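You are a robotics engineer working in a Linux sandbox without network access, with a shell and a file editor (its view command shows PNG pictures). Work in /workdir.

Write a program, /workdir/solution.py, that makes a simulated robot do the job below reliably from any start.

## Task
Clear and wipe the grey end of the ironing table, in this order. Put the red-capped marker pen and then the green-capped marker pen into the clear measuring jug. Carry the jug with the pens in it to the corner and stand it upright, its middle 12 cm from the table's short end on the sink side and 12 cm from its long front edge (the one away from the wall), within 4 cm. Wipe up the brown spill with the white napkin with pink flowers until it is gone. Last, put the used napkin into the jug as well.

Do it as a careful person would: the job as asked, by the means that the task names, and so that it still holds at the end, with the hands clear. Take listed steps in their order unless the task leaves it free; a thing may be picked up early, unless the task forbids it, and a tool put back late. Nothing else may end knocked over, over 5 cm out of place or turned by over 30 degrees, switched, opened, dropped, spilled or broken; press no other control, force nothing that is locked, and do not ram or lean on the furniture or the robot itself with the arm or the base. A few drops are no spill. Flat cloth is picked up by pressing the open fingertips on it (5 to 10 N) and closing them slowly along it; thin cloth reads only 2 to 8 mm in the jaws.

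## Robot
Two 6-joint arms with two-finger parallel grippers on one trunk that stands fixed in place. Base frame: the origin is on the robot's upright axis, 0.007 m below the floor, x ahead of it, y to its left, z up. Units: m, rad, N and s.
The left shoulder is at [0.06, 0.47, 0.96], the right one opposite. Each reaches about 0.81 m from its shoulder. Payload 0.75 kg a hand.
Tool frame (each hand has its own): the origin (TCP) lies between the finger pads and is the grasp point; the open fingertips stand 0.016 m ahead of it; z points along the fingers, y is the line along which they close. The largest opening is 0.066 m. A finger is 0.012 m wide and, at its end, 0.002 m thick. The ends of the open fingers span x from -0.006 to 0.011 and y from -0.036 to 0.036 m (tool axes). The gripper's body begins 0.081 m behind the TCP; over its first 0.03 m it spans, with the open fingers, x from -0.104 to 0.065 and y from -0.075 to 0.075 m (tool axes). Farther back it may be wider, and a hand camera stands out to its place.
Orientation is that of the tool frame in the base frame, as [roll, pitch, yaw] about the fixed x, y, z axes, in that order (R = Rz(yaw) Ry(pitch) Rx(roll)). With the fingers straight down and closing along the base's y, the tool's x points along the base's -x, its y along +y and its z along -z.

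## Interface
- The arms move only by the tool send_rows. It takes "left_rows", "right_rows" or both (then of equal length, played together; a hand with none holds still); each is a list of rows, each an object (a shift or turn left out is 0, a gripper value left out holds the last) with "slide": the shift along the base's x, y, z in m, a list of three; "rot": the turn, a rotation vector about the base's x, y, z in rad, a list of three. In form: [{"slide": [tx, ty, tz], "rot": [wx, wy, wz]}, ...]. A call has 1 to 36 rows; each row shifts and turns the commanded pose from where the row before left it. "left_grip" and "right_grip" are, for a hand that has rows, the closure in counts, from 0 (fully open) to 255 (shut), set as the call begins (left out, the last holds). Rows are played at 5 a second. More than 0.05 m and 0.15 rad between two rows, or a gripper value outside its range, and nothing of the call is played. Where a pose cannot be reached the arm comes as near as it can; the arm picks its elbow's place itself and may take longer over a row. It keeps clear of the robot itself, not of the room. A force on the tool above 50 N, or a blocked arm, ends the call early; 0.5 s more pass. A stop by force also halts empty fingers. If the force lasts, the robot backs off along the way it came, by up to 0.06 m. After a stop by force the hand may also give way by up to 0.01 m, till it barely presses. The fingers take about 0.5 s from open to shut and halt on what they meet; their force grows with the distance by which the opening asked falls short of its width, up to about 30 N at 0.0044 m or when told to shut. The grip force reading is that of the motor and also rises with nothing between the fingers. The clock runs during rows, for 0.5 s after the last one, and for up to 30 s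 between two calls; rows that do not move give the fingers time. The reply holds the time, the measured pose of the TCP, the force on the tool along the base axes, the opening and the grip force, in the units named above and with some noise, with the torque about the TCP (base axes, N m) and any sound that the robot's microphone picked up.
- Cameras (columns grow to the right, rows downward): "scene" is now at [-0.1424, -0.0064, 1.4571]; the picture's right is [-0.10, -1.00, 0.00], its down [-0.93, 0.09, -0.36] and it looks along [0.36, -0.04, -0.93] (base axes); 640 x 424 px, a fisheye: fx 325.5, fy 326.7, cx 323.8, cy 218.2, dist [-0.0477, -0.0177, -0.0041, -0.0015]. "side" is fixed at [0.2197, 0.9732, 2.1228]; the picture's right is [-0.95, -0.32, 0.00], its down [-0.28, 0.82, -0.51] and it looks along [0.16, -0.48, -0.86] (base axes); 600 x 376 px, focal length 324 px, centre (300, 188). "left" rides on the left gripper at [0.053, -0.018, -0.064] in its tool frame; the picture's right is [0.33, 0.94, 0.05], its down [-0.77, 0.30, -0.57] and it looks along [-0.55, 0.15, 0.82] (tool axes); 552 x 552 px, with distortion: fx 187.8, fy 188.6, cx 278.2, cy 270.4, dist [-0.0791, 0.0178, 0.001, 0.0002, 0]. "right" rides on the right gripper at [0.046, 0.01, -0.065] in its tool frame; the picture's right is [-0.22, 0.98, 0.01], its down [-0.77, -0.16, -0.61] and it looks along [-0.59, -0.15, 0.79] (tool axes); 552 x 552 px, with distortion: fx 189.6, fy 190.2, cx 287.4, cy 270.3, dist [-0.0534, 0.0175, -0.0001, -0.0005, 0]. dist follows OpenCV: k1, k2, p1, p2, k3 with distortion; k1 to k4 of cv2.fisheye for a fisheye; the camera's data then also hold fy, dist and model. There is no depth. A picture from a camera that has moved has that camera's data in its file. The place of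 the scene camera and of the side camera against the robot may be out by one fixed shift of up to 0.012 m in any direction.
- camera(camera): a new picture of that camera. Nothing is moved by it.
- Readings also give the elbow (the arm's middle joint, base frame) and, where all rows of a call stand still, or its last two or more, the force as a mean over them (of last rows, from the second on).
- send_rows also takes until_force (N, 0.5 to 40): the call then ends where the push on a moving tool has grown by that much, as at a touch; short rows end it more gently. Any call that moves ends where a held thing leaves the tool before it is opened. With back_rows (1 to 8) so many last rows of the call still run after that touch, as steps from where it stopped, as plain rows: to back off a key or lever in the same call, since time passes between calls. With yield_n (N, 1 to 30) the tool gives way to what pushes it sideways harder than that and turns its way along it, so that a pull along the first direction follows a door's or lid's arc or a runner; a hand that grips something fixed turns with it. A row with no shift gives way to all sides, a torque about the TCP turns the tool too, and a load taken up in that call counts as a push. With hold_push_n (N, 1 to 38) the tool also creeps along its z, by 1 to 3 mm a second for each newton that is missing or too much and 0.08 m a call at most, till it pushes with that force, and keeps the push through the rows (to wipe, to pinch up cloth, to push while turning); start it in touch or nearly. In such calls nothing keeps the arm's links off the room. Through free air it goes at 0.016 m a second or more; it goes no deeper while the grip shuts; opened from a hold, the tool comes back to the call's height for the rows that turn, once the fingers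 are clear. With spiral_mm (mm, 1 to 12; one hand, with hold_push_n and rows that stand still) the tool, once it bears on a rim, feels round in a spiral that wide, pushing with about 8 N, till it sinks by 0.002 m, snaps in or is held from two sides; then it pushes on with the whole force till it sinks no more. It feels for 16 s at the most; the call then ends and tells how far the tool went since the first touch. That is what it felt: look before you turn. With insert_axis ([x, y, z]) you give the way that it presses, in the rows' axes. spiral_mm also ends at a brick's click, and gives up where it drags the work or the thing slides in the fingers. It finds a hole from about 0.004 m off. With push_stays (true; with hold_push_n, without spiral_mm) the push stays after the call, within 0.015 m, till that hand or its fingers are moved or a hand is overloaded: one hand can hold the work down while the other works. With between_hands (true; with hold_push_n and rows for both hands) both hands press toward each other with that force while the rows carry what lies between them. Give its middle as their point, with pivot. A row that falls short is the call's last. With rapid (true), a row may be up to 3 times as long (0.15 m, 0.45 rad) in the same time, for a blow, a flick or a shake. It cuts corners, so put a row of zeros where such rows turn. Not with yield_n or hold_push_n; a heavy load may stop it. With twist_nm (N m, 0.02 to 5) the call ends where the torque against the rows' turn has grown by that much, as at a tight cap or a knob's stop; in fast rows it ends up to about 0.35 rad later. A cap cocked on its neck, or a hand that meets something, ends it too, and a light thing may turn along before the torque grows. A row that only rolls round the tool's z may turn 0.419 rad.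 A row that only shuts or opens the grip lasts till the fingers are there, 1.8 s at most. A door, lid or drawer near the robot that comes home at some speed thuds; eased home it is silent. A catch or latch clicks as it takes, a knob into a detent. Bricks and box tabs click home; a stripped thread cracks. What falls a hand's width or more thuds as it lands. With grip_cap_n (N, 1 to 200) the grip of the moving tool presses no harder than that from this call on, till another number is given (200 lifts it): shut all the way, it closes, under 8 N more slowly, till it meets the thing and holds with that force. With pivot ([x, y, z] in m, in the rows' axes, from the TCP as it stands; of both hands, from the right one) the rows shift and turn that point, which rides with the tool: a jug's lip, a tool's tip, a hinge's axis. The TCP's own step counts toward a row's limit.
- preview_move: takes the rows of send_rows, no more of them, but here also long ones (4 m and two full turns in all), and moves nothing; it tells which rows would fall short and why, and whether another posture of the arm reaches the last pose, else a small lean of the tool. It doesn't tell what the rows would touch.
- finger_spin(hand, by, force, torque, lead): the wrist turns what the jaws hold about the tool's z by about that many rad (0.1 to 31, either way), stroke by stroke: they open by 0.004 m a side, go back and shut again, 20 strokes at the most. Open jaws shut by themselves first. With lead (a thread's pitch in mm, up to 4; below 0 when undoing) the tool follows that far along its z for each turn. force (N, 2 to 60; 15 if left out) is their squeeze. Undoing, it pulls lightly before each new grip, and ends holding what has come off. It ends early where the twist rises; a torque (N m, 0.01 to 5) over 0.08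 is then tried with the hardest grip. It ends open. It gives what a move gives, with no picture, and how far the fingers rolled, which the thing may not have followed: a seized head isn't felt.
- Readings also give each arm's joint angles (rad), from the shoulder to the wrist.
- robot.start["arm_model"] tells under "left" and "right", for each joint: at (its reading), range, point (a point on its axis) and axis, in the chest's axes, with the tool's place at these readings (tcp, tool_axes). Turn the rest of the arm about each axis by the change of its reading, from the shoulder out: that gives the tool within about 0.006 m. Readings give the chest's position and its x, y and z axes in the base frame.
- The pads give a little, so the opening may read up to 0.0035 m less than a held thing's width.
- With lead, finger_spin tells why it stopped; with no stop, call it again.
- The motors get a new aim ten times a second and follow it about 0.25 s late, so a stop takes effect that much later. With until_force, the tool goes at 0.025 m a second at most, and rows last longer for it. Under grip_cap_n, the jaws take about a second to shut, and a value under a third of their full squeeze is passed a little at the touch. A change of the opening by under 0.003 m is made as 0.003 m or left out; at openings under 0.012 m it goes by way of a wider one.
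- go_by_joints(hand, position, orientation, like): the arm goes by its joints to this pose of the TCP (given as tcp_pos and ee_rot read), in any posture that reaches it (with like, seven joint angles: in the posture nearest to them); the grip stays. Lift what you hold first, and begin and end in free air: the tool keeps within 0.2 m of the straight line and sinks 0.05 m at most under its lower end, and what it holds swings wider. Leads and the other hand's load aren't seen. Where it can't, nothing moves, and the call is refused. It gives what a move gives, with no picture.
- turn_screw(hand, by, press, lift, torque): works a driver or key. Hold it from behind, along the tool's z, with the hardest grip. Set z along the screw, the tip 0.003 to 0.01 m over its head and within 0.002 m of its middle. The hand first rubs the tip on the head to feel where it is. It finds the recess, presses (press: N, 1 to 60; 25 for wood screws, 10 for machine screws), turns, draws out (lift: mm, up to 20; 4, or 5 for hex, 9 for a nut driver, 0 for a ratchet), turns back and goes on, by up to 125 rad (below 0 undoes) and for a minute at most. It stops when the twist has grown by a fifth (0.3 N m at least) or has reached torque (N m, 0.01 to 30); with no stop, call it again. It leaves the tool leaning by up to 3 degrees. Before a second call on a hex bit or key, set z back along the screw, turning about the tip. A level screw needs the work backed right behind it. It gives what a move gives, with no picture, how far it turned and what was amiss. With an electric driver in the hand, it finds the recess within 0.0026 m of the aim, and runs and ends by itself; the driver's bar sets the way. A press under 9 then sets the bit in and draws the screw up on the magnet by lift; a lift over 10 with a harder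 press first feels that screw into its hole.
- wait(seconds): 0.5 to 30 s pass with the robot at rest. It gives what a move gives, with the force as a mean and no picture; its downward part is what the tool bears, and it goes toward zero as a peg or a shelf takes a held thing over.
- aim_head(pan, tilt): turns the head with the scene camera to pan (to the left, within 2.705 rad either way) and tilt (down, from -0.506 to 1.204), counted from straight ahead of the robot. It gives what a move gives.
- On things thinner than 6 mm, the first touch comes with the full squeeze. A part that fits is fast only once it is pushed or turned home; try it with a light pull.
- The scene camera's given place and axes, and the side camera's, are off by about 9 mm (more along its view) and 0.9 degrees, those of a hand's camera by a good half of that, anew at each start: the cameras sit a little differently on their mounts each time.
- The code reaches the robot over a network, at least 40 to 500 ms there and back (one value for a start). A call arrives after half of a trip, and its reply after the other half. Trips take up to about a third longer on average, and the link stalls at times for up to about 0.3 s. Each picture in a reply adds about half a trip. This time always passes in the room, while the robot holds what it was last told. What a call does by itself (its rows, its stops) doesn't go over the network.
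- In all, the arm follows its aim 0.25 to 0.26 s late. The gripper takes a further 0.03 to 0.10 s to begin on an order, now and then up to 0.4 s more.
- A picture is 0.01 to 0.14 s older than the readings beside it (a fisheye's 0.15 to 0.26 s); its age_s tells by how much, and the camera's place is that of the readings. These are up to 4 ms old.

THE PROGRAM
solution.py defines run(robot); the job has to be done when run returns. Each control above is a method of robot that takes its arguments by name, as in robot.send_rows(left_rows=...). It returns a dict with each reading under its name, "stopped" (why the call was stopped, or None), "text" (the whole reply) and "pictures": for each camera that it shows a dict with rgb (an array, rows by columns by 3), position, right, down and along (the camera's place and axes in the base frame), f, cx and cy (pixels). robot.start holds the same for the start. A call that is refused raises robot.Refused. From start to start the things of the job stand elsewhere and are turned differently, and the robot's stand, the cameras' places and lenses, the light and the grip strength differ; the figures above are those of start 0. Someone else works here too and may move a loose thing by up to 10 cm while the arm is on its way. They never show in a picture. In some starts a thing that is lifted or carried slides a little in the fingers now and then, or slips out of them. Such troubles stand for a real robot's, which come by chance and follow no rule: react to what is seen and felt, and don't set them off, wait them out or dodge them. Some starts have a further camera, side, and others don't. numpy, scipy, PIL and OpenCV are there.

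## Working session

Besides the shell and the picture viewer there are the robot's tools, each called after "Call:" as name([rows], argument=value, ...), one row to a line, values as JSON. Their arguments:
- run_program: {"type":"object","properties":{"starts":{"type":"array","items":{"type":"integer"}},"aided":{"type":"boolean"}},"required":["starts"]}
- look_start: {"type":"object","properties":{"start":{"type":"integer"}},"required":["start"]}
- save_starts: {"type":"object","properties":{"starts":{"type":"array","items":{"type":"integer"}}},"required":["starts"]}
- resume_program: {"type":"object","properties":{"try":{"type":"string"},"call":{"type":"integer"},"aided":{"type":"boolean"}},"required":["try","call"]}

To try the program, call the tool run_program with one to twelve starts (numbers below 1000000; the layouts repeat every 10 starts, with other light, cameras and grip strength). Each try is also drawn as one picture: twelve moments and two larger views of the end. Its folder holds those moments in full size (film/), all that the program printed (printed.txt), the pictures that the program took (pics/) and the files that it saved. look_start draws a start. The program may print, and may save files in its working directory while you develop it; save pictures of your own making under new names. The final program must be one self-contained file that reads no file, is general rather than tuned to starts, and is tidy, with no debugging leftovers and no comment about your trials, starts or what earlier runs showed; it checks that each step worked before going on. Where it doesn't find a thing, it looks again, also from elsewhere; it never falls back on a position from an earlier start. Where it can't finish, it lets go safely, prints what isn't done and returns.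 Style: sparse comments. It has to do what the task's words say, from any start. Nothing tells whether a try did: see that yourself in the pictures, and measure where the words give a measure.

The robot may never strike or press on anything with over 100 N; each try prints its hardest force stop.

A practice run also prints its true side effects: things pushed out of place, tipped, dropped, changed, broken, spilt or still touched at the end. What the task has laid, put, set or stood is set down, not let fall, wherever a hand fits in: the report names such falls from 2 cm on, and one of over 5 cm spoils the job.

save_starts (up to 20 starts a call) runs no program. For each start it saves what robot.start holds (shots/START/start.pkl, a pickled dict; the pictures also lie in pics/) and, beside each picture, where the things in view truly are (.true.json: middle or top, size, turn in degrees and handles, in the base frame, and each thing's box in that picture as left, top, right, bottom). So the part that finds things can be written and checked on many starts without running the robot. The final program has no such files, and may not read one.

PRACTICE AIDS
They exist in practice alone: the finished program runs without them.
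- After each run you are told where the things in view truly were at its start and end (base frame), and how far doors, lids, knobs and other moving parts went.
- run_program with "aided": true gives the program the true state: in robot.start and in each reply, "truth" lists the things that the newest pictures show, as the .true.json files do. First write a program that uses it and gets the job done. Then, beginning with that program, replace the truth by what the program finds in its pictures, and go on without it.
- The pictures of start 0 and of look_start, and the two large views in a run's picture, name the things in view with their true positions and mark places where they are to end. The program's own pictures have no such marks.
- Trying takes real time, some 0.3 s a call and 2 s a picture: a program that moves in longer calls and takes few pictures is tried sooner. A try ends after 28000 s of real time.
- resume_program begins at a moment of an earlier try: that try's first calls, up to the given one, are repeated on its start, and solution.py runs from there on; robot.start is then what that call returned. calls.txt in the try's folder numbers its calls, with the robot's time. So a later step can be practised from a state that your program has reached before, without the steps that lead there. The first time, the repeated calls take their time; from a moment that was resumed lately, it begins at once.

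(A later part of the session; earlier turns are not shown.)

View /workdir/dev/m.png

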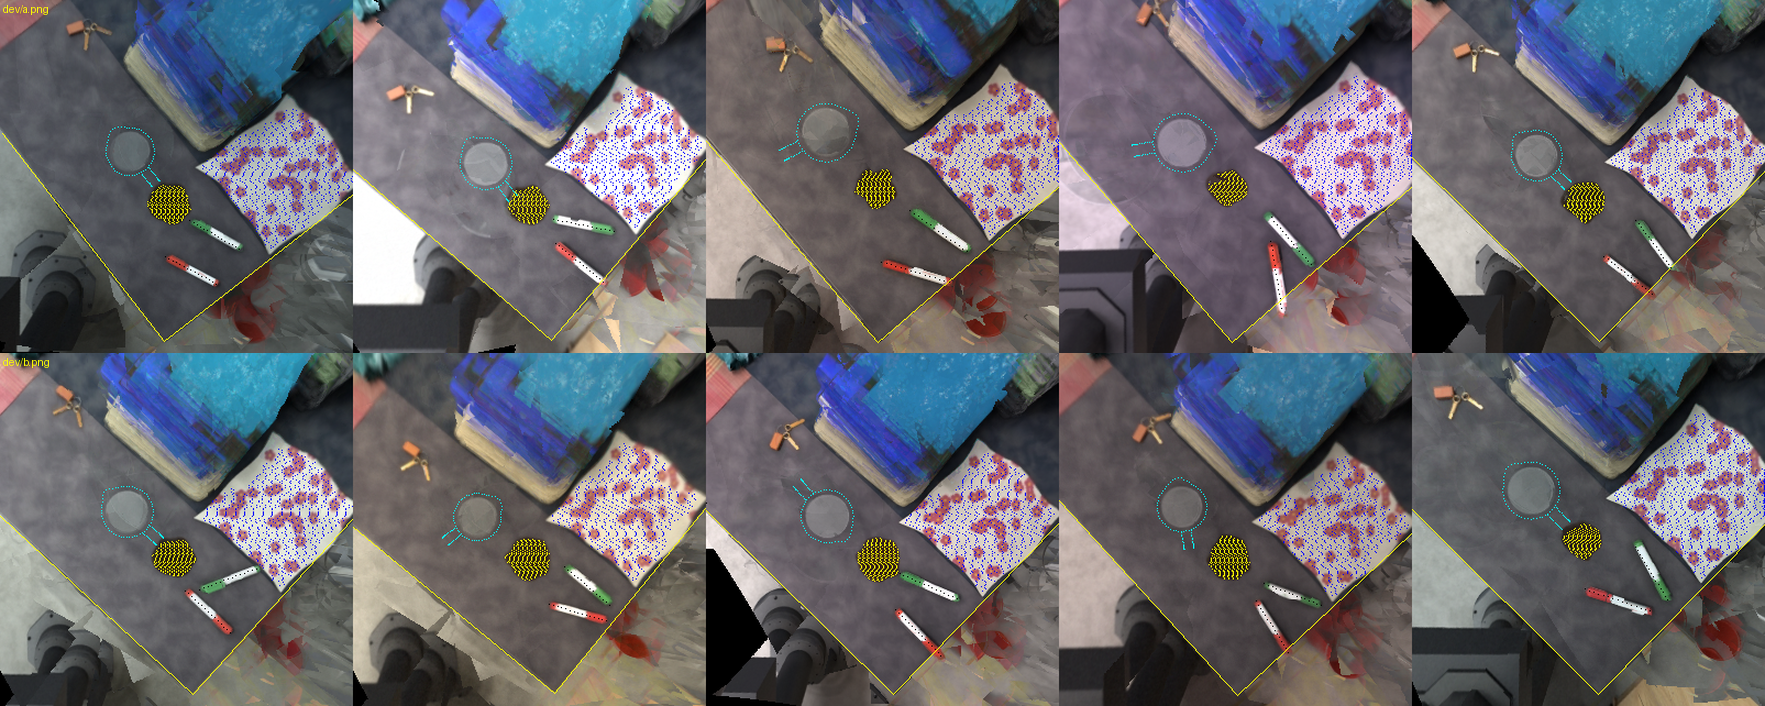

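```bash
cd /workdir && wc -l parts/* dev/* && cat parts/10_base.py
```

```text
     134 parts/10_base.py
     226 parts/20_view.py
     311 parts/30_find.py
      73 parts/40_arm.py
    2452 dev/a.png
      45 dev/a.txt
    2563 dev/b.png
      69 dev/ba1.py
      26 dev/cam.py
      32 dev/design.py
      34 dev/explore1.py
      21 dev/explore2.py
      31 dev/fit1.py
      34 dev/fit2.py
      29 dev/fit3.py
      29 dev/harness.py
      38 dev/kin.py
      34 dev/lib.py
    7303 dev/m.png
      11 dev/mont.py
      20 dev/shape.py
   13256 dev/side0.png
   13220 dev/side10.png
      10 dev/t1.py
      20 dev/t2.py
      16 dev/tips.py
      11 dev/truth.py
       0 dev/x_start0
   40048 totalwc: dev/x_start0: Is a directory
```

```bash
cd /workdir && cat parts/20_view.py parts/40_arm.py
```

```text
# ---------------------------------------------------------------- pictures

class Grid:
    """A level raster: columns run along x, rows along y."""

    def __init__(self, centre, half, step):
        self.step = step
        self.origin = np.array([centre[0] - half, centre[1] - half, centre[2]])
        cells = np.arange(int(2 * half / step) + 1)
        self.points = self.point(np.stack(np.meshgrid(cells, cells), -1))

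    def point(self, cell):
        cell = np.asarray(cell, float)
        return self.origin + self.step * np.concatenate([cell, 0 * cell[..., :1]], -1)

    def cell(self, p):
        return (np.asarray(p) - self.origin)[..., :2] / self.step

    def disc(self, radius):
        n = 2 * max(1, round(radius / self.step)) + 1
        return cv2.getStructuringElement(cv2.MORPH_ELLIPSE, (n, n))


def lookup(image, uv):
    flat = uv.reshape(-1, uv.shape[-2], 2).astype(np.float32)
    found = cv2.remap(image, flat, None, cv2.INTER_LINEAR, borderMode=cv2.BORDER_CONSTANT)
    return found.reshape(uv.shape[:-1] + image.shape[2:])


class View:
    """A picture with its camera."""

    def __init__(self, picture):
        self.rgb = np.ascontiguousarray(picture["rgb"], np.uint8)
        self.place = np.array(picture["position"], float)
        self.axes = expm(logm(np.array([picture[k] for k in ("right", "down", "along")]).T))
        self.focal = np.array([picture["f"], picture.get("fy", picture["f"])])
        self.middle = np.array([picture["cx"], picture["cy"]])
        self.dist = np.array(picture.get("dist", np.zeros(5)), float)
        self.fisheye = picture.get("model") == "fisheye"
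        self.free = np.zeros(self.rgb.shape[:2], np.uint8)
        self.free[3:-3, 3:-3] = 255

    def pixels(self, points):
        local = (np.asarray(points) - self.place) @ self.axes
        xy = (local[..., :2] / np.maximum(local[..., 2:], 1e-4)).clip(-8, 8)
        r2, d = (xy**2).sum(-1, keepdims=True), self.dist
        if self.fisheye:
            r = np.sqrt(r2) + 1e-9
            angle = np.arctan(r)
            xy = xy * angle * np.polyval([*d[::-1], 1], angle**2) / r
        else:
            skew = d[[3, 2]]
            xy = xy * (np.polyval([d[4], d[1], d[0], 1], r2) + 2 * (xy @ skew)[..., None]) + r2 * skew
        return (xy * self.focal + self.middle).clip(-3000, 3000)

    def local_rays(self, uv):
        K = np.array([[self.focal[0], 0, self.middle[0]], [0, self.focal[1], self.middle[1]], [0, 0, 1]])
        uv = np.asarray(uv, float).reshape(-1, 1, 2)
        if self.fisheye:
            xy = cv2.fisheye.undistortPoints(uv, K, self.dist)
        else:
            xy = cv2.undistortPointsIter(uv, K, self.dist, None, None, (3, 30, 1e-6))
        return unit(np.c_[xy[:, 0], np.ones(len(xy))])

    def sample(self, points, image=None):
        """The picture at these points of the room, and which of them it shows."""
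        uv = self.pixels(points)
        return lookup(self.rgb if image is None else image, uv), lookup(self.free, uv) == 255


class HandView(View):
    """A picture of the hand camera, placed by the calibrated arm, with the fingers masked."""

    def __init__(self, picture, chain, read_pose, width):
        super().__init__(picture)
        self.chain, self.joints, self.width = chain, chain.inverse(*read_pose), width
        p, R = read_pose
        self.mount = R.T @ (self.place - p), R.T @ self.axes
        self.settle()

    def pose(self, errors):
        p, R = self.chain.pose(self.joints, errors)
        return p + R @ (self.mount[0] + errors[9:]), R @ expm(errors[6:9]) @ self.mount[1]

    def settle(self):
        self.place, self.axes = self.pose(self.chain.errors)
        self.tool = p, R = self.chain.pose(self.joints)
        hidden = np.zeros_like(self.free)
        for sign in (-1, 1):
            sections = finger_sections(self.width, sign)
            for a, b in zip(sections, sections[1:]):
                uv = self.pixels(np.linspace(a, b, 5).reshape(-1, 3) @ R.T + p)
                cv2.fillConvexPoly(hidden, cv2.convexHull(uv.astype(np.int32)), 255)
        hidden[int(0.88 * len(hidden)):] = 255
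        margin = 15 if self.chain.errors.any() else 41
        self.free[3:-3, 3:-3] = 255 - cv2.dilate(hidden, np.ones((margin, margin), np.uint8))[3:-3, 3:-3]


# ---------------------------------------------------------------- calibration

@dataclass
class Features:
    ground: np.ndarray
    rays: np.ndarray
    codes: np.ndarray
    angles: np.ndarray


def features(view, grid):
    """SIFT features of the picture as it would look from straight above."""
    rgb, seen = view.sample(grid.points)
    grey = cv2.cvtColor(rgb, cv2.COLOR_RGB2GRAY)
    sift = cv2.SIFT_create(1500, contrastThreshold=0.012)
    keys = [k for k in sift.detect(grey, cv2.erode(seen.astype(np.uint8), grid.disc(0.008))) if k.size < 22]
    keys, codes = sift.compute(grey, keys + [cv2.KeyPoint(0, 0, 2)] * max(0, 2 - len(keys)))
    ground = grid.point(np.array([k.pt for k in keys]) - 0.25)
    return Features(ground, view.local_rays(view.pixels(ground)), unit(np.sqrt(codes)),
                    np.radians([k.angle for k in keys]))


def feature_tracks(views, found, tolerance):
    """Marks seen in three views or more: for each sighting its view, its mark and its ray."""
    first = np.cumsum([0] + [len(f.rays) for f in found])
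    links = []
    for i, j in combinations(range(len(views)), 2):
        a, b, base = found[i], found[j], views[j].place - views[i].place
        off_plane = unit(np.cross(a.rays @ views[i].axes.T, base)) @ views[j].axes @ b.rays.T
        possible = ((abs(off_plane) < tolerance) & (np.cos(a.angles[:, None] - b.angles) > 0.92)
                    & (cdist(a.ground, b.ground) < 0.7 * (norm(base) + tolerance)))
        likeness = np.where(possible, a.codes @ b.codes.T, 0)
        each, best = np.arange(len(likeness)), likeness.argmax(1)
        second, top = np.partition(likeness, -2, axis=1)[:, -2:].T
        good = (1 - top < 0.5 * (1 - np.maximum(second, 0.88))) & (likeness.argmax(0)[best] == each)
        links.append(np.c_[each + first[i], best + first[j]][good])
    links = np.vstack(links)
    _, mark = connected_components(coo_matrix((np.ones(len(links)), links.T), (first[-1],) * 2), directed=False)
    owner = np.repeat(np.arange(len(views)), np.diff(first))
    sightings = coo_matrix((np.ones(len(mark)), (mark, owner))).toarray()
    keep = (sightings[mark, owner] == 1) & ((sightings == 1).sum(1) >= 3)[mark]
    return owner[keep], np.unique(mark[keep], return_inverse=True)[1], np.vstack([f.rays for f in found])[keep]


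def calibrate(chain, views, centre):
    """Finds the chain's errors from overlapping views. Returns the marks that it placed in the room."""
    grid = Grid(centre, 0.55, 0.0015)
    found = [features(view, grid) for view in views]
    for tolerance in (0.25, 0.03, 0.01):
        marks = bundle_adjust(chain, views, centre, *feature_tracks(views, found, tolerance))
    return marks


def bundle_adjust(chain, views, centre, owner, mark, rays):
    if len(mark) < 90:
        return np.zeros((0, 3))
    spread = np.repeat([0.008, 0.06, 0.006, 0.005], 3)
    noise = 0.002

    def per_mark(values):
        total = np.zeros((mark.max() + 1,) + values.shape[1:])
        np.add.at(total, mark, values)
        return total

    def sight_lines(errors):
        places, axes = map(np.array, zip(*(v.pose(errors) for v in views)))
        return places[owner], np.einsum("nij,nj->ni", axes[owner], rays)

    def misses(errors):
        start, along = sight_lines(errors)
        return unit(points[mark] - start) - along

    errors = chain.errors.copy()
    start, along = sight_lines(errors)
    hits = start + along * (centre[2] - start[:, 2:]) / np.minimum(along[:, 2:], -0.1)
    points = per_mark(hits) / np.bincount(mark)[:, None]
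    for tolerance in np.r_[np.geomspace(0.08, noise, 25), [noise] * 8]:
        miss = misses(errors)
        weight = (1 / (1 + (norm(miss, axis=1) / tolerance)**2) / tolerance**2)[:, None, None]
        reach = points[mark] - sight_lines(errors)[0]
        u = unit(reach)
        by_point = (np.eye(3) - u[:, :, None] * u[:, None]) / norm(reach, axis=1)[:, None, None]
        by_error = np.stack([(misses(errors + d) - miss) / 1e-5 for d in 1e-5 * np.eye(12)], -1)
        doubt = np.linalg.inv(per_mark(weight * by_point @ by_point) + 25 * np.eye(3))
        cross = per_mark(weight * by_point @ by_error)
        pull = per_mark(weight * by_point @ miss[..., None])
        passed = np.swapaxes(cross, 1, 2) @ doubt
        weighted = np.swapaxes(weight * by_error, 1, 2)
        normal = (weighted @ by_error).sum(0) - (passed @ cross).sum(0) + np.diag(spread**-2)
        slope = ((weighted @ miss[..., None]).sum(0) - (passed @ pull).sum(0))[:, 0] + errors / spread**2
        step = -np.linalg.solve(normal, slope)
        errors = errors + step
        points = points - (doubt @ (pull + cross @ step[:, None]))[..., 0].clip(-0.05, 0.05)
    fits = norm(misses(errors), axis=1) < 2.5 * noise
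    if fits.mean() < 0.5:
        return np.zeros((0, 3))
    chain.errors = errors
    for view in views:
        view.settle()
    return points[(per_mark(1.0 * ~fits) == 0) & (doubt[:, 2, 2] < 0.007**2)]


def level(chain, views, marks, centre):
    """Leans the chain so that the table is level. Returns the table's height and the levelled marks."""
    near = marks[(gap(marks, centre) < 0.45) & (abs(marks[:, 2] - centre[2]) < 0.2)] - centre
    if len(near) < 30:
        return None, marks
    terms = np.c_[near[:, :2], np.ones(len(near))]
    weight = 1 / np.sqrt((cdist(near, near) < 0.05).sum(1))
    bins = np.arange(-0.22, 0.22, 0.001)
    slopes = np.array(list(product(np.linspace(-0.045, 0.045, 13), repeat=2)))
    votes = ndimage.gaussian_filter1d(
        [np.histogram(near[:, 2] - near[:, :2] @ s, bins, weights=weight)[0] for s in slopes], 3)
    lowest = np.argmax(votes.max(0) > 0.5 * votes.max())
    i, k = np.unravel_index((votes * (np.arange(votes.shape[1]) < lowest + 25)).argmax(), votes.shape)
    plane = np.r_[slopes[i], bins[k]]
    for _ in range(20):
        weighted = terms.T * weight * np.exp(-((terms @ plane - near[:, 2]) / 0.005)**2)
        plane = np.linalg.solve(weighted @ terms + np.diag([0.01, 0.01, 0]), weighted @ near[:, 2])
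    turn = expm([-plane[1], plane[0], 0])
    chain.lean = turn @ chain.lean
    for view in views:
        view.settle()
    levelled = chain.shoulder + (np.vstack([centre + plane[2] * UP, marks]) - chain.shoulder) @ turn.T
    return levelled[0, 2], levelled[1:]


# ---------------------------------------------------------------- the arm

STILL = {"slide": [0.0, 0.0, 0.0], "rot": [0.0, 0.0, 0.0]}


class Arm:
    """Moves the left hand to true poses."""

    def __init__(self, robot):
        self.robot = robot
        self.chain = Chain(robot.start)
        self.note(robot.start)
        self.aim = self.read_pose

    def note(self, reply):
        self.read_pose = (np.array(reply["left_tcp_pos"], float),
                          Rotation.from_euler("xyz", reply["left_ee_rot"]).as_matrix())
        self.width = float(reply["left_gripper_width"])
        self.force = np.array(reply["left_force"], float)
        self.stopped = bool(reply["stopped"]) or "out of reach" in reply["text"]

    @property
    def pose(self):
        return self.chain.as_true(*self.read_pose)

    def play(self, poses, rest=0, **options):
        """Sends the aim through these true poses; False if it was cut short."""
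        aims = [self.chain.as_read(*pose) for pose in poses]
        aims += [aims[-1] if aims else self.aim] * rest
        for k in range(0, len(aims), 36):
            part = aims[k:k + 36]
            rows = [{"slide": (p - p0).tolist(), "rot": logm(R @ R0.T).tolist()}
                    for (p0, R0), (p, R) in zip([self.aim] + part, part)]
            self.note(self.robot.send_rows(left_rows=rows, **options))
            self.aim = self.read_pose if self.stopped else part[-1]
            if self.stopped:
                return False
        return True

    def path(self, start, end, step, turn):
        """A straight line with the wrist turning by its joints; by the joints alone where the line is out of reach."""
        q0, q1 = self.chain.joints(*start), self.chain.joints(*end)
        count = 1
        while True:
            shares = np.linspace(0, 1, count + 1)
            places, turns = map(np.array, zip(*(self.chain.pose(q0 + s * (q1 - q0)) for s in shares)))
            line = np.linspace(places[0], places[-1], count + 1)
            slack = self.chain.slack(line, turns)
            if slack.min() >= min(0, slack[0], slack[-1]) - 0.02:
                places = line
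            over = max(norm(np.diff(places, axis=0), axis=1).max() / step,
                       norm(logm(turns[1:] @ np.swapaxes(turns[:-1], 1, 2)), axis=1).max() / turn)
            if over <= 1:
                return list(zip(places, turns))[1:]
            count = max(count + 1, int(count * over))

    def move(self, *poses, step=0.03, turn=0.13, rest=0, **options):
        stops = [self.chain.as_true(*self.aim), *poses]
        return self.play([pose for a, b in zip(stops, stops[1:]) for pose in self.path(a, b, step, turn)],
                         rest, **options)

    def grip(self, width, rest=1, **options):
        return self.play([], rest, left_grip=int(np.clip(round(255 * (1 - width / OPEN)), 0, 255)), **options)

    def look(self):
        picture = self.robot.camera(camera="left")["pictures"]["left"]
        return HandView(picture, self.chain, self.read_pose, self.width)

    def look_from(self, p, R):
        self.move((p, R), rest=1)
        return self.look()
```

```bash
cd /workdir && cat parts/30_find.py dev/harness.py dev/explore2.py dev/lib.py dev/t2.py
```

```text
# ---------------------------------------------------------------- colours and maps

def ramp(x, low, high):
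    return np.clip((x - low) / (high - low), 0, 1).astype(np.float32)


def blur(image, sigma):
    return cv2.GaussianBlur(image.astype(np.float32), (0, 0), sigma)


def log_colour(view):
    return np.log(blur(view.rgb, 0.7) + 10)


def stack(views, images, points):
    values, seen = zip(*(v.sample(points, image) for v, image in zip(views, images)))
    return np.array(values), np.array(seen)


def consensus(values, seen, share=0.5):
    """For each cell, this quantile of the views that show it; 0 where none does."""
    seen = seen.reshape(seen.shape + (1,) * (values.ndim - seen.ndim))
    rank = (share * np.maximum(seen.sum(0) - 1, 0)).astype(int)
    chosen = np.take_along_axis(np.sort(np.where(seen, values, np.inf), 0), rank[None], 0)[0]
    return np.where(seen.any(0), chosen, 0).astype(np.float32)


def blobs(mask):
    """The connected parts of a mask, largest first."""
    count, labels, stats, _ = cv2.connectedComponentsWithStats(mask.astype(np.uint8))
    return [labels == k for k in sorted(range(1, count), key=lambda k: -stats[k, cv2.CC_STAT_AREA])[:40]]


def climb(score, start, steps):
    start = np.array(start, float)
    best = minimize(lambda x: -score(x), start, method="Nelder-Mead", options={
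        "initial_simplex": np.vstack([start, start + np.diag(steps)]), "xatol": 5e-4, "fatol": 1e-3, "maxfev": 160})
    return -best.fun, best.x


class Palette:
    """How much each pixel looks like a thing's colour, judged against the table's grey."""

    def __init__(self, grey):
        self.grey = grey

    def tones(self, view):
        return np.moveaxis(log_colour(view) - self.grey, -1, 0)

    def red(self, view):
        r, g, b = self.tones(view)
        return ramp(r - np.maximum(g, b), 0.25, 0.55) * ramp(r, -0.1, 0.25)

    def green(self, view):
        r, g, b = self.tones(view)
        return ramp(g - r, 0.22, 0.45) * ramp(g - b, 0.15, 0.3)

    def white(self, view):
        tones = self.tones(view)
        return ramp(tones.min(0), 0.25, 0.55) * ramp(np.ptp(tones, axis=0), 0.45, 0.3)

    def pink(self, view):
        r, g, b = self.tones(view)
        return ramp(r - g, 0.15, 0.35) * ramp(b - g, -0.15, -0.03)

    def brown(self, view):
        r, g, b = self.tones(view)
        return ramp(r - b, 0.08, 0.4) * ramp(g - b, 0.0, 0.12) * ramp(r, 0.35, 0.2)


# ---------------------------------------------------------------- the table

@dataclass
class Table:
    corner: np.ndarray
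    to_sink: np.ndarray
    to_wall: np.ndarray

    def point(self, from_end, from_front):
        return self.corner - from_end * self.to_sink + from_front * self.to_wall

    def inset(self, p):
        return np.minimum((self.corner - p) @ self.to_sink, (p - self.corner) @ self.to_wall)


def find_table(views, centre, shoulder):
    """The table's front corner on the sink side, and the colour of its grey cover."""
    grid = Grid(centre, 0.69, 0.003)
    colours, seen = stack(views, [log_colour(v) for v in views], grid.points)
    middle = consensus(colours, seen)
    scatter = consensus(norm(colours - middle, axis=-1), seen, 0.7)
    near = (seen.sum(0) >= 5) & (gap(grid.points, shoulder) < gap(centre, shoulder))
    grey = np.median(middle[near & (scatter <= np.median(scatter[near]))], 0)
    edges, plain = 0, []
    for colour, shown in zip(colours, seen):
        tone = blur(colour - grey, 1)
        slope = (np.gradient(tone, axis=1) + 1j * np.gradient(tone, axis=0)).mean(-1)
        edges += ndimage.binary_erosion(shown, iterations=5) * slope**2 / (abs(slope)**2 + 0.025**2)
        plain.append(ramp(abs(tone.mean(-1)), 0.5, 0.3) * ramp(np.ptp(tone, axis=-1), 0.13, 0.06))
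    edges /= seen.sum(0) + 1
    cover = consensus(np.array(plain), seen, 0.35)
    best, span = (0.15, None), np.arange(-230, 231) * grid.step
    for angle in bearing(centre - shoulder) + np.radians(np.arange(-50, 50, 0.5)):
        wall, sink = heading(angle), heading(angle - np.pi / 2)
        points = centre - span[:, None] * sink + span[:, None, None] * wall
        cells = grid.cell(points)
        line, top = lookup((edges * np.exp(-2j * angle)).real.astype(np.float32), cells), lookup(cover, cells)
        score = 1
        for across, sign, length in ((0, 1, 161), (1, -1, 81)):
            drop = np.roll(top, -5, across) * (1 - 0.7 * np.roll(top, 5, across))
            score = score * ndimage.uniform_filter1d(sign * line * drop, length, 1 - across, mode="constant",
                                                     origin=-(length // 2)).clip(0)**0.5
        peak = np.unravel_index(score.argmax(), score.shape)
        if score[peak] > best[0]:
            best = score[peak], Table(points[peak], sink, wall)
    dbg("table score", best[0])
    return best[1], grey


def cover_marks(views, table):
    """Points of the grey cover, at the heights where the views agree on its mottling."""
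    grid = Grid(table.point(0.28, 0.16), 0.33, 0.003)
    images = [log_colour(v).mean(-1) for v in views]
    lifts, agreement = np.arange(-0.02, 0.0201, 0.002), []
    for lift in lifts:
        total = squares = 0
        for value, seen in zip(*stack(views, images, grid.points + lift * UP)):
            detail = blur(value, 1) - blur(value, 4)
            calm = ndimage.binary_erosion(seen & (abs(detail) < 0.07), iterations=4)
            total, squares = total + detail * calm, squares + detail**2 * calm
        agreement.append(blur(total**2 - squares, 8) / (blur(squares, 8) + 1e-4))
    agreement, points = np.array(agreement)[:, ::8, ::8], grid.points[::8, ::8]
    weight = (agreement - 0.9 * agreement.max(0)).clip(1e-9)
    points = points + (np.tensordot(lifts, weight, 1) / weight.sum(0))[..., None] * UP
    clear = agreement.max(0) - np.maximum(agreement[0], agreement[-1]) > 0.5
    return points[clear & (table.inset(points) > 0.03)]


# ---------------------------------------------------------------- pens

@dataclass
class Pen:
    middle: np.ndarray
    axis: np.ndarray
    length: float

    @property
    def radius(self):
        return 0.066 * self.length

    def points(self):
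        return self.middle + np.linspace(-0.5, 0.5, 15)[:, None] * self.length * self.axis


def find_pen(views, palette, colour, around, reach):
    """A lying pen with this cap; its axis points to the cap."""
    grid = Grid(around + 0.01 * UP, reach, 0.002)
    cap, seen = stack(views, [getattr(palette, colour)(v) for v in views], grid.points)
    white, _ = stack(views, [palette.white(v) for v in views], grid.points)
    maps = np.dstack([consensus(cap, seen), consensus(white, seen)])
    along, across = np.arange(-0.59, 0.6, 0.02), np.array([-0.1, -0.04, 0, 0.04, 0.1])
    on_cap, on_barrel = (along > 0.13) & (along < 0.5), (along > -0.42) & (along < 0.1)

    def score(x):
        spots = x[3] * (along[:, None] * heading(x[2]) + across[:, None, None] * heading(x[2] + np.pi / 2))
        values = lookup(maps, grid.cell(at_height(x, 0) + spots))
        c, w = (values[1:4].mean(0) - 0.6 * values[[0, 4]].mean(0)).T
        body = (c - w.clip(0))[on_cap].mean(), (w - c.clip(0))[on_barrel].mean()
        return (0.5 * min(body) + 0.25 * sum(body) + 0.1 * c[abs(along + 0.46) < 0.04].mean()
                - 0.25 * (c + w)[abs(along) > 0.5].mean())

    guesses = []
    for blob in blobs(cv2.erode(maps[..., 0], grid.disc(0.003)) > 0.4):
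        spot = grid.points[blob].mean(0)
        guesses.append(max(([*(spot - 0.043 * heading(a))[:2], a, 0.138] for a in np.arange(0, 6.28, 0.1)), key=score))
    fits = [climb(score, x, [0.004, 0.004, 0.06, 0.01]) for x in sorted(guesses, key=score)[-3:]]
    quality, x = max(fits, key=lambda fit: fit[0], default=(0, None))
    dbg("pen", colour, quality, x)
    if quality < 0.4 or not 0.1 < x[3] < 0.18:
        return None
    return Pen(at_height(x, around[2] + 0.066 * x[3]), heading(x[2]), x[3])


# ---------------------------------------------------------------- the jug

@dataclass
class Jug:
    """Its measures are shares of its height; yaw points to the handle."""
    foot: np.ndarray
    height: float
    yaw: float
    BASE, RIM = 0.331, 0.407

    @property
    def top(self):
        return self.foot + self.height * UP

    def radius(self, share=1.0):
        return self.height * (self.BASE + share * (self.RIM - self.BASE))

    def ring(self, angles, share=1.0):
        spout = 0.08 * self.height * np.exp(-(wrap(angles - self.yaw - np.pi) / 0.33)**2) * share**6
        return self.foot + share * self.height * UP + (self.radius(share) + spout)[..., None] * heading(angles)

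    def local(self, points):
        return self.foot + self.height * np.asarray(points) @ about("z", self.yaw).T

    def points(self):
        wall = [self.ring(np.linspace(0, 2 * np.pi, 60), share) for share in np.linspace(0, 1, 15)]
        bends = [(0.42, 0.92), (0.62, 0.9), (0.7, 0.72), (0.68, 0.18)]
        handle = [np.linspace((x0, y, z0), (x1, y, z1), 8)
                  for (x0, z0), (x1, z1) in zip(bends, bends[1:]) for y in (-0.08, 0.08)]
        return np.vstack(wall + [self.local(np.vstack(handle))])


class JugFinder:
    """The clear jug shows as a pale disc on the table, a bright line of a rim and a pale handle."""
    ANGLES = np.linspace(0, 2 * np.pi, 72, endpoint=False)

    def __init__(self, views):
        self.views, self.images = views, [log_colour(v).mean(-1) for v in views]

    def evidence(self, points, measure):
        values, seen = stack(self.views, self.images, points)
        seen = seen.all(1)
        return (measure(*np.swapaxes(values, 0, 1)) * seen).sum((0, -1)) / (seen.sum((0, -1)) + 0.2 * seen.shape[-1])

    def base(self, jug):
        rings = jug.ring(self.ANGLES, 0.02) + np.array([-0.003, 0.003])[:, None, None] * heading(self.ANGLES)
        return self.evidence(rings, lambda inner, outer: ((inner - outer) / 0.12).clip(-1, 1))

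    def rim(self, jug, width=0.004):
        rings = jug.ring(self.ANGLES) + np.array([-width, 0, width])[:, None, None] * heading(self.ANGLES)
        return self.evidence(rings, lambda inner, on, outer: ((2 * on - inner - outer) / 0.24).clip(-1, 1))

    def handle(self, jug):
        lines = [[(x, y, 0.89) for x in np.linspace(0.46, 0.62, 8)] for y in (-0.12, -0.04, 0.04, 0.12)]
        return self.evidence(jug.local(lines), lambda a, b, c, d: (np.minimum(b - a, c - d) / 0.1).clip(-0.5, 1))

    def discs(self, grid, heights):
        """The likeliest places of the base."""
        values, seen = stack(self.views, self.images, grid.points)
        seen = ndimage.binary_erosion(seen, np.ones((1, 9, 9)))
        dy, dx = np.gradient(np.array([blur(v, 1) for v in values]), axis=(1, 2))
        slopes = (np.array([dx, dy]) * seen / (np.hypot(dx, dy) + 0.02)).sum(1) / (seen.sum(0) + 0.5)
        offsets = np.mgrid[-35:36, -35:36][::-1]
        distance, scores = norm(offsets, axis=0), []
        for height in heights:
            ring = np.exp(-(distance - Jug.BASE * height / grid.step)**2)
            kernels = -offsets * ring / np.maximum(distance, 1) / ring.sum()
            scores.append(sum(cv2.filter2D(s, -1, k, borderType=cv2.BORDER_CONSTANT) for s, k in zip(slopes, kernels)))
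        score, which = np.max(scores, 0), np.argmax(scores, 0)
        peaks = np.argwhere(score == ndimage.maximum_filter(score, 15))
        return [Jug(grid.points[i, k], heights[which[i, k]], 0.0)
                for i, k in sorted(peaks, key=lambda cell: -score[tuple(cell)])[:3]]

    def fit(self, jug, sized):
        def shaped(x):
            return Jug(at_height(x, jug.foot[2]), jug.height if sized else x[3], x[2])

        def turned():
            return max((replace(jug, yaw=a) for a in self.ANGLES), key=lambda j: self.handle(j) + 4 * self.rim(j))

        def score(x):
            return 0.6 * self.rim(shaped(x), width) + 0.35 * self.base(shaped(x)) + 0.05 * self.handle(shaped(x))

        for width in (0.008, 0.004):
            jug, count = turned(), 3 if sized else 4
            quality, x = climb(score, [*jug.foot[:2], jug.yaw, jug.height][:count], [0.002, 0.002, 0.05, 0.003][:count])
            jug = shaped(x)
        return quality, jug

    def find(self, around, reach, height=None):
        heights = [height] if height else np.arange(0.115, 0.185, 0.004)
        fits = [self.fit(jug, bool(height)) for jug in self.discs(Grid(around, reach, 0.002), heights)]
        quality, jug = max(fits, key=lambda fit: fit[0])
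        dbg("jug", np.array([f[0] for f in fits]), jug, self.rim(jug), self.base(jug), self.handle(jug))
        return jug if quality > 0.35 and self.rim(jug) > 0.25 else None


# ---------------------------------------------------------------- napkin and spill

def napkin_mask(white, pink, size):
    """The largest patch in which white and pink are mixed; size is a flower's in cells."""
    disc = cv2.getStructuringElement(cv2.MORPH_ELLIPSE, (2 * size + 1,) * 2)
    cloth = cv2.morphologyEx((blur(white + pink, size / 6) > 0.45).astype(np.uint8), cv2.MORPH_OPEN, disc)
    flowery = (blur(pink, 2 * size) > 0.03) & (blur(white, 2 * size) > 0.1)
    patches = [b for b in blobs(cloth & flowery) if pink[b].mean() > 0.06 and white[b].mean() > 0.25]
    return ndimage.binary_fill_holes(patches[0]) if patches else None


def find_napkin(views, palette, around, reach):
    """The points of the table that the napkin covers."""
    grid = Grid(around + 0.003 * UP, reach, 0.003)
    white, seen = stack(views, [palette.white(v) for v in views], grid.points)
    pink, _ = stack(views, [palette.pink(v) for v in views], grid.points)
    cloth = consensus(white + pink, seen).clip(0, 1)
    pink = np.minimum(cloth, (pink * seen).sum(0) / np.maximum(seen.sum(0), 1))
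    mask = napkin_mask(cloth - pink, pink, 5)
    if mask is None or mask.sum() * grid.step**2 < 0.004:
        return None
    return grid.points[mask]


def find_stain(views, palette, table, around, reach, least=0.5):
    """The patches of the table that look brown, largest first."""
    grid = Grid(around, reach, 0.002)
    brown = consensus(*stack(views, [palette.brown(v) for v in views], grid.points))
    return [grid.points[b] for b in blobs((blur(brown, 1) > least) & (table.inset(grid.points) > 0.01))]



import pickle as _pk, time as _time, traceback as _tb
np.set_printoptions(precision=4, suppress=True, linewidth=200)
_LOG = []
_F = open('dbg.txt', 'w')
def dbg(*a):
    print(f'[{len(_LOG)-1}]', *[round(float(x), 4) if isinstance(x, (float, np.floating)) else x for x in a], file=_F, flush=True)
class _Rob:
    def __init__(s, r):
        s._r = r; s.start = r.start; s.Refused = r.Refused; _LOG.append(('start', {}, r.start))
    def __getattr__(s, n):
        if n.startswith('_'): raise AttributeError(n)
        def f(**k):
            t = _time.time(); o = getattr(s._r, n)(**k); _LOG.append((n, k, o))
            if n == 'camera': dbg('   cam', k['camera'], o.get('taken'))
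            elif 'left_tcp_pos' in o:
                extra = [l for l in o['text'].split('\n') if not l.startswith(('time', 'left_', 'right', 'chest', 'head pan', 'left joints allow'))]
                dbg('  ', n, len(k.get('left_rows', [])), np.sum([r['slide'] for r in k.get('left_rows', [])], 0).round(3), {a: b for a, b in k.items() if a != 'left_rows'} or '', 't', o['time'], o['left_tcp_pos'], 'F', o['left_force'], 'w', o['left_gripper_width'], o['left_grasp_force'], f'rt{_time.time()-t:.0f}', o['stopped'] or '', extra or '')
            return o
        return f
_run = run
def run(robot):
    try:
        _run(_Rob(robot))
    except BaseException:
        dbg(_tb.format_exc()); raise
    finally:
        _pk.dump(_LOG, open('log.pkl', 'wb'))

HIGH = [(-0.4, 0.42, 0.1, -0.3, 0.3), (-0.05, 0.56, 0.3, 0.0, 0.1), (0.15, 0.40, 0.2, 0.0, 0.0), (0.55, 0.48, 0.2, 0.0, -0.35)]
LOW = [(0.42, 0.52, 0.45, 0.0, -0.4), (0.36, 0.49, 0.1, -1.6, -0.5), (0.5, 0.5, 0.45, -2.4, -0.45), (0.3, 0.6, 0.6, -2.4, 0.1),
       (-0.24, 0.52, 0.25, -0.8, -0.4), (-0.05, 0.6, 0.55, 0.8, -0.3), (0.2, 0.56, 0.35, 2.4, 0.4), (-0.35, 0.47, 0.4, 1.6, 0.45)]
def run(robot):
    arm = Arm(robot); ch = arm.chain
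    robot.aim_head(pan=0.8, tilt=0.6)
    o = robot.camera(camera='scene')
    T = {t['name']: t for t in robot.start['truth'] + o['truth']}
    nap = np.array(T['flowered napkin']['centre']); a0 = ch.azimuth(nap)
    views=[]; z=0.83
    for L in (HIGH, LOW):
        views += [arm.look_from(at_height(ch.shoulder + r * heading(a0 + da), z + 0.27), pointing(a0 + da, tilt, roll, side)) for da, r, tilt, roll, side in L]
        centre = at_height(ch.shoulder + 0.62 * heading(a0), 0.78 if L is HIGH else z)
        t = _time.time(); marks = calibrate(ch, views, centre); z = table_height(marks, centre) or 0.83
        dbg('CAL', len(marks), np.degrees(ch.errors[:9]).round(2), (ch.errors[9:] * 1e3).round(1), z, T['grey table corner']['top'][2], _time.time() - t)
    j = T['measuring jug']; c = np.array(j['centre']) - 0.013 * heading(np.radians(j['yaw'])); top = at_height(c, z+j['size'][2]); az = ch.azimuth(c)
    for off, tilt, roll, side in (([0.03, 0, 0.09], 0, 0, 0), ([-0.04, -0.08, 0.07], 0.3, 0.4, 0.3), ([-0.04, 0.08, 0.07], 0.3, -0.4, -0.3)):
        p, R = top + about('z', az) @ off, pointing(az, tilt, roll, side)
        while ch.slack(p, R) < 0: p = p - 0.01 * heading(az)
        arm.look_from(p, R)
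import glob,pickle,json,sys,time,os
for _f in sorted(glob.glob('/workdir/parts/*.py')): exec(compile(open(_f).read(),_f,'exec'))
np.set_printoptions(precision=3,suppress=True,linewidth=200)
def dbg(*a): print(*a)
def load(d,errors=None):
    log=pickle.load(open(d+'/log.pkl','rb')); ch=Chain(log[0][-1]); V=[]; S=[]
    if errors is not None: ch.errors=errors
    for i,e in enumerate(log):
        o=e[-1]
        if 'left_tcp_pos' in o: rp=(np.array(o['left_tcp_pos']),Rotation.from_euler('xyz',o['left_ee_rot']).as_matrix()); w=o['left_gripper_width']
        if i and 'left' in o['pictures']: V.append(HandView(o['pictures']['left'],ch,rp,w)); V[-1].i=i; V[-1].truth=o.get('truth')
        if i and 'scene' in o['pictures']: S.append(View(o['pictures']['scene'])); S[-1].i=i
    return log,ch,V,S
def truth(st):
    T={}
    for f in glob.glob(f'/workdir/shots/{st%10}/pics/*.true.json'):
        for t in json.load(open(f))['things']:
            t.pop('box',None)
            if t not in T.setdefault(t['name'],[]): T[t['name']].append(t)
    return T
def stno(d): return int(d.rstrip('/').split('start')[-1].split('_')[0])
def save(ims,cols,f='dev/m.png',sc=1):
    ims=[np.dstack([i]*3) if i.ndim==2 else i for i in ims]; ims=[cv2.resize(i.clip(0,255).astype(np.uint8),None,fx=sc,fy=sc,interpolation=cv2.INTER_AREA) for i in ims]
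    h=max(i.shape[0] for i in ims); w=max(i.shape[1] for i in ims); W=np.zeros((h*((len(ims)+cols-1)//cols),w*cols,3),np.uint8)
    for k,i in enumerate(ims): W[h*(k//cols):h*(k//cols)+i.shape[0],w*(k%cols):w*(k%cols)+i.shape[1]]=i
    cv2.imwrite(f,W[...,::-1])
def showerr(e): return f'{np.degrees(e[:9]).round(2)} {(e[9:]*1e3).round(1)}'
def loadcal(d,n=12):
    f=d+'/cal.pkl'
    if not os.path.exists(f):
        log,ch,V,S=load(d); T=truth(stno(d)); c=at_height(ch.shoulder+0.62*heading(ch.azimuth(np.array(T['flowered napkin'][0]['centre']))),T['grey table corner'][0]['top'][2])
        M=calibrate(ch,V[:n],c); pickle.dump((ch.errors,M,c),open(f,'wb'))
    e,M,c=pickle.load(open(f,'rb')); log,ch,V,S=load(d,e); z,M=level(ch,V,M,c); return log,ch,V,S,M,at_height(c,z)
D5=[f'runs/005_start{i}' for i in (10,1,2,3,4,5,6,7,8,9)]
from lib import *
ims=[]
for d in [D5[int(a)] for a in sys.argv[2:]]:
    log,ch,V,S,M,c=loadcal(d); T=truth(stno(d)); print('==',d); t0=time.time(); A=V; V=V[:12]
    tb,grey=find_table(V,c,ch.shoulder); pal=Palette(grey)
    cm=cover_marks(V,tb); z,cm=level(ch,A,cm,tb.point(.28,.16)); c[2]=z
    print(len(cm),np.percentile(cm[:,2]-z,[10,50,90])*1e3,np.degrees(logm(ch.lean)),round((z-T['grey table corner'][0]['top'][2])*1e3,1),time.time()-t0)
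    tb,grey=find_table(V,c,ch.shoulder); w=tb.point(.28,.25)
    pens=[find_pen(V,pal,k,w,.42) for k in('red','green')]; jug=JugFinder(V).find(w,.4); nap=find_napkin(V,pal,w,.55); sp=find_stain(V,pal,tb,w,.35)
    j=T['measuring jug'][0]; print('true',j['size'][2],np.radians(j['yaw'])%6.283,T['marker pen'][0]['size'][0],[len(s) for s in sp[:3]],time.time()-t0)
    tp=sorted([q['centre'] for q in T['marker pen']],key=lambda p:p[1])+[j['centre']-.1*j['size'][2]*heading(np.radians(j['yaw']))]; mp=[p.middle for p in pens]+[jug.foot]
    Af=cv2.estimateAffinePartial2D(np.array(mp)[:,:2].copy(),np.array(tp)[:,:2].copy())[0]; f=lambda p:np.r_[Af@[p[0],p[1],1],0]
    t=T['grey table corner'][0]; s=t['size'][0]/.4; print('scale',norm(Af[0,:2]),'corner uv/s',(about('z',-np.radians(t['yaw']))@(f(tb.corner)-t['top']))[:2]/s,'goal',f(tb.point(.12,.12)))
    pickle.dump((ch.errors,ch.lean,tb,grey,pens,jug,nap,sp),open(d+'/found.pkl','wb'))
    g=Grid(w,.4,.0025); im=consensus(*stack(V,[v.rgb for v in V],g.points)).astype(np.uint8)
    cv2.polylines(im,[g.cell([tb.point(.6,0),tb.corner,tb.point(0,.6)]).astype(int)],False,(255,255,0))
    for P,col in((jug.points()[-108:],(0,255,255)),(pens[0].points(),(0,0,0)),(pens[1].points(),(0,0,0)),(nap[::7],(0,0,255)),(sp[0][::5],(255,255,0))):
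        u=g.cell(P).round().astype(int).clip(0,len(im)-1); im[u[:,1],u[:,0]]=col
    ims.append(im[::-1])
save(ims,5,sys.argv[1])
```

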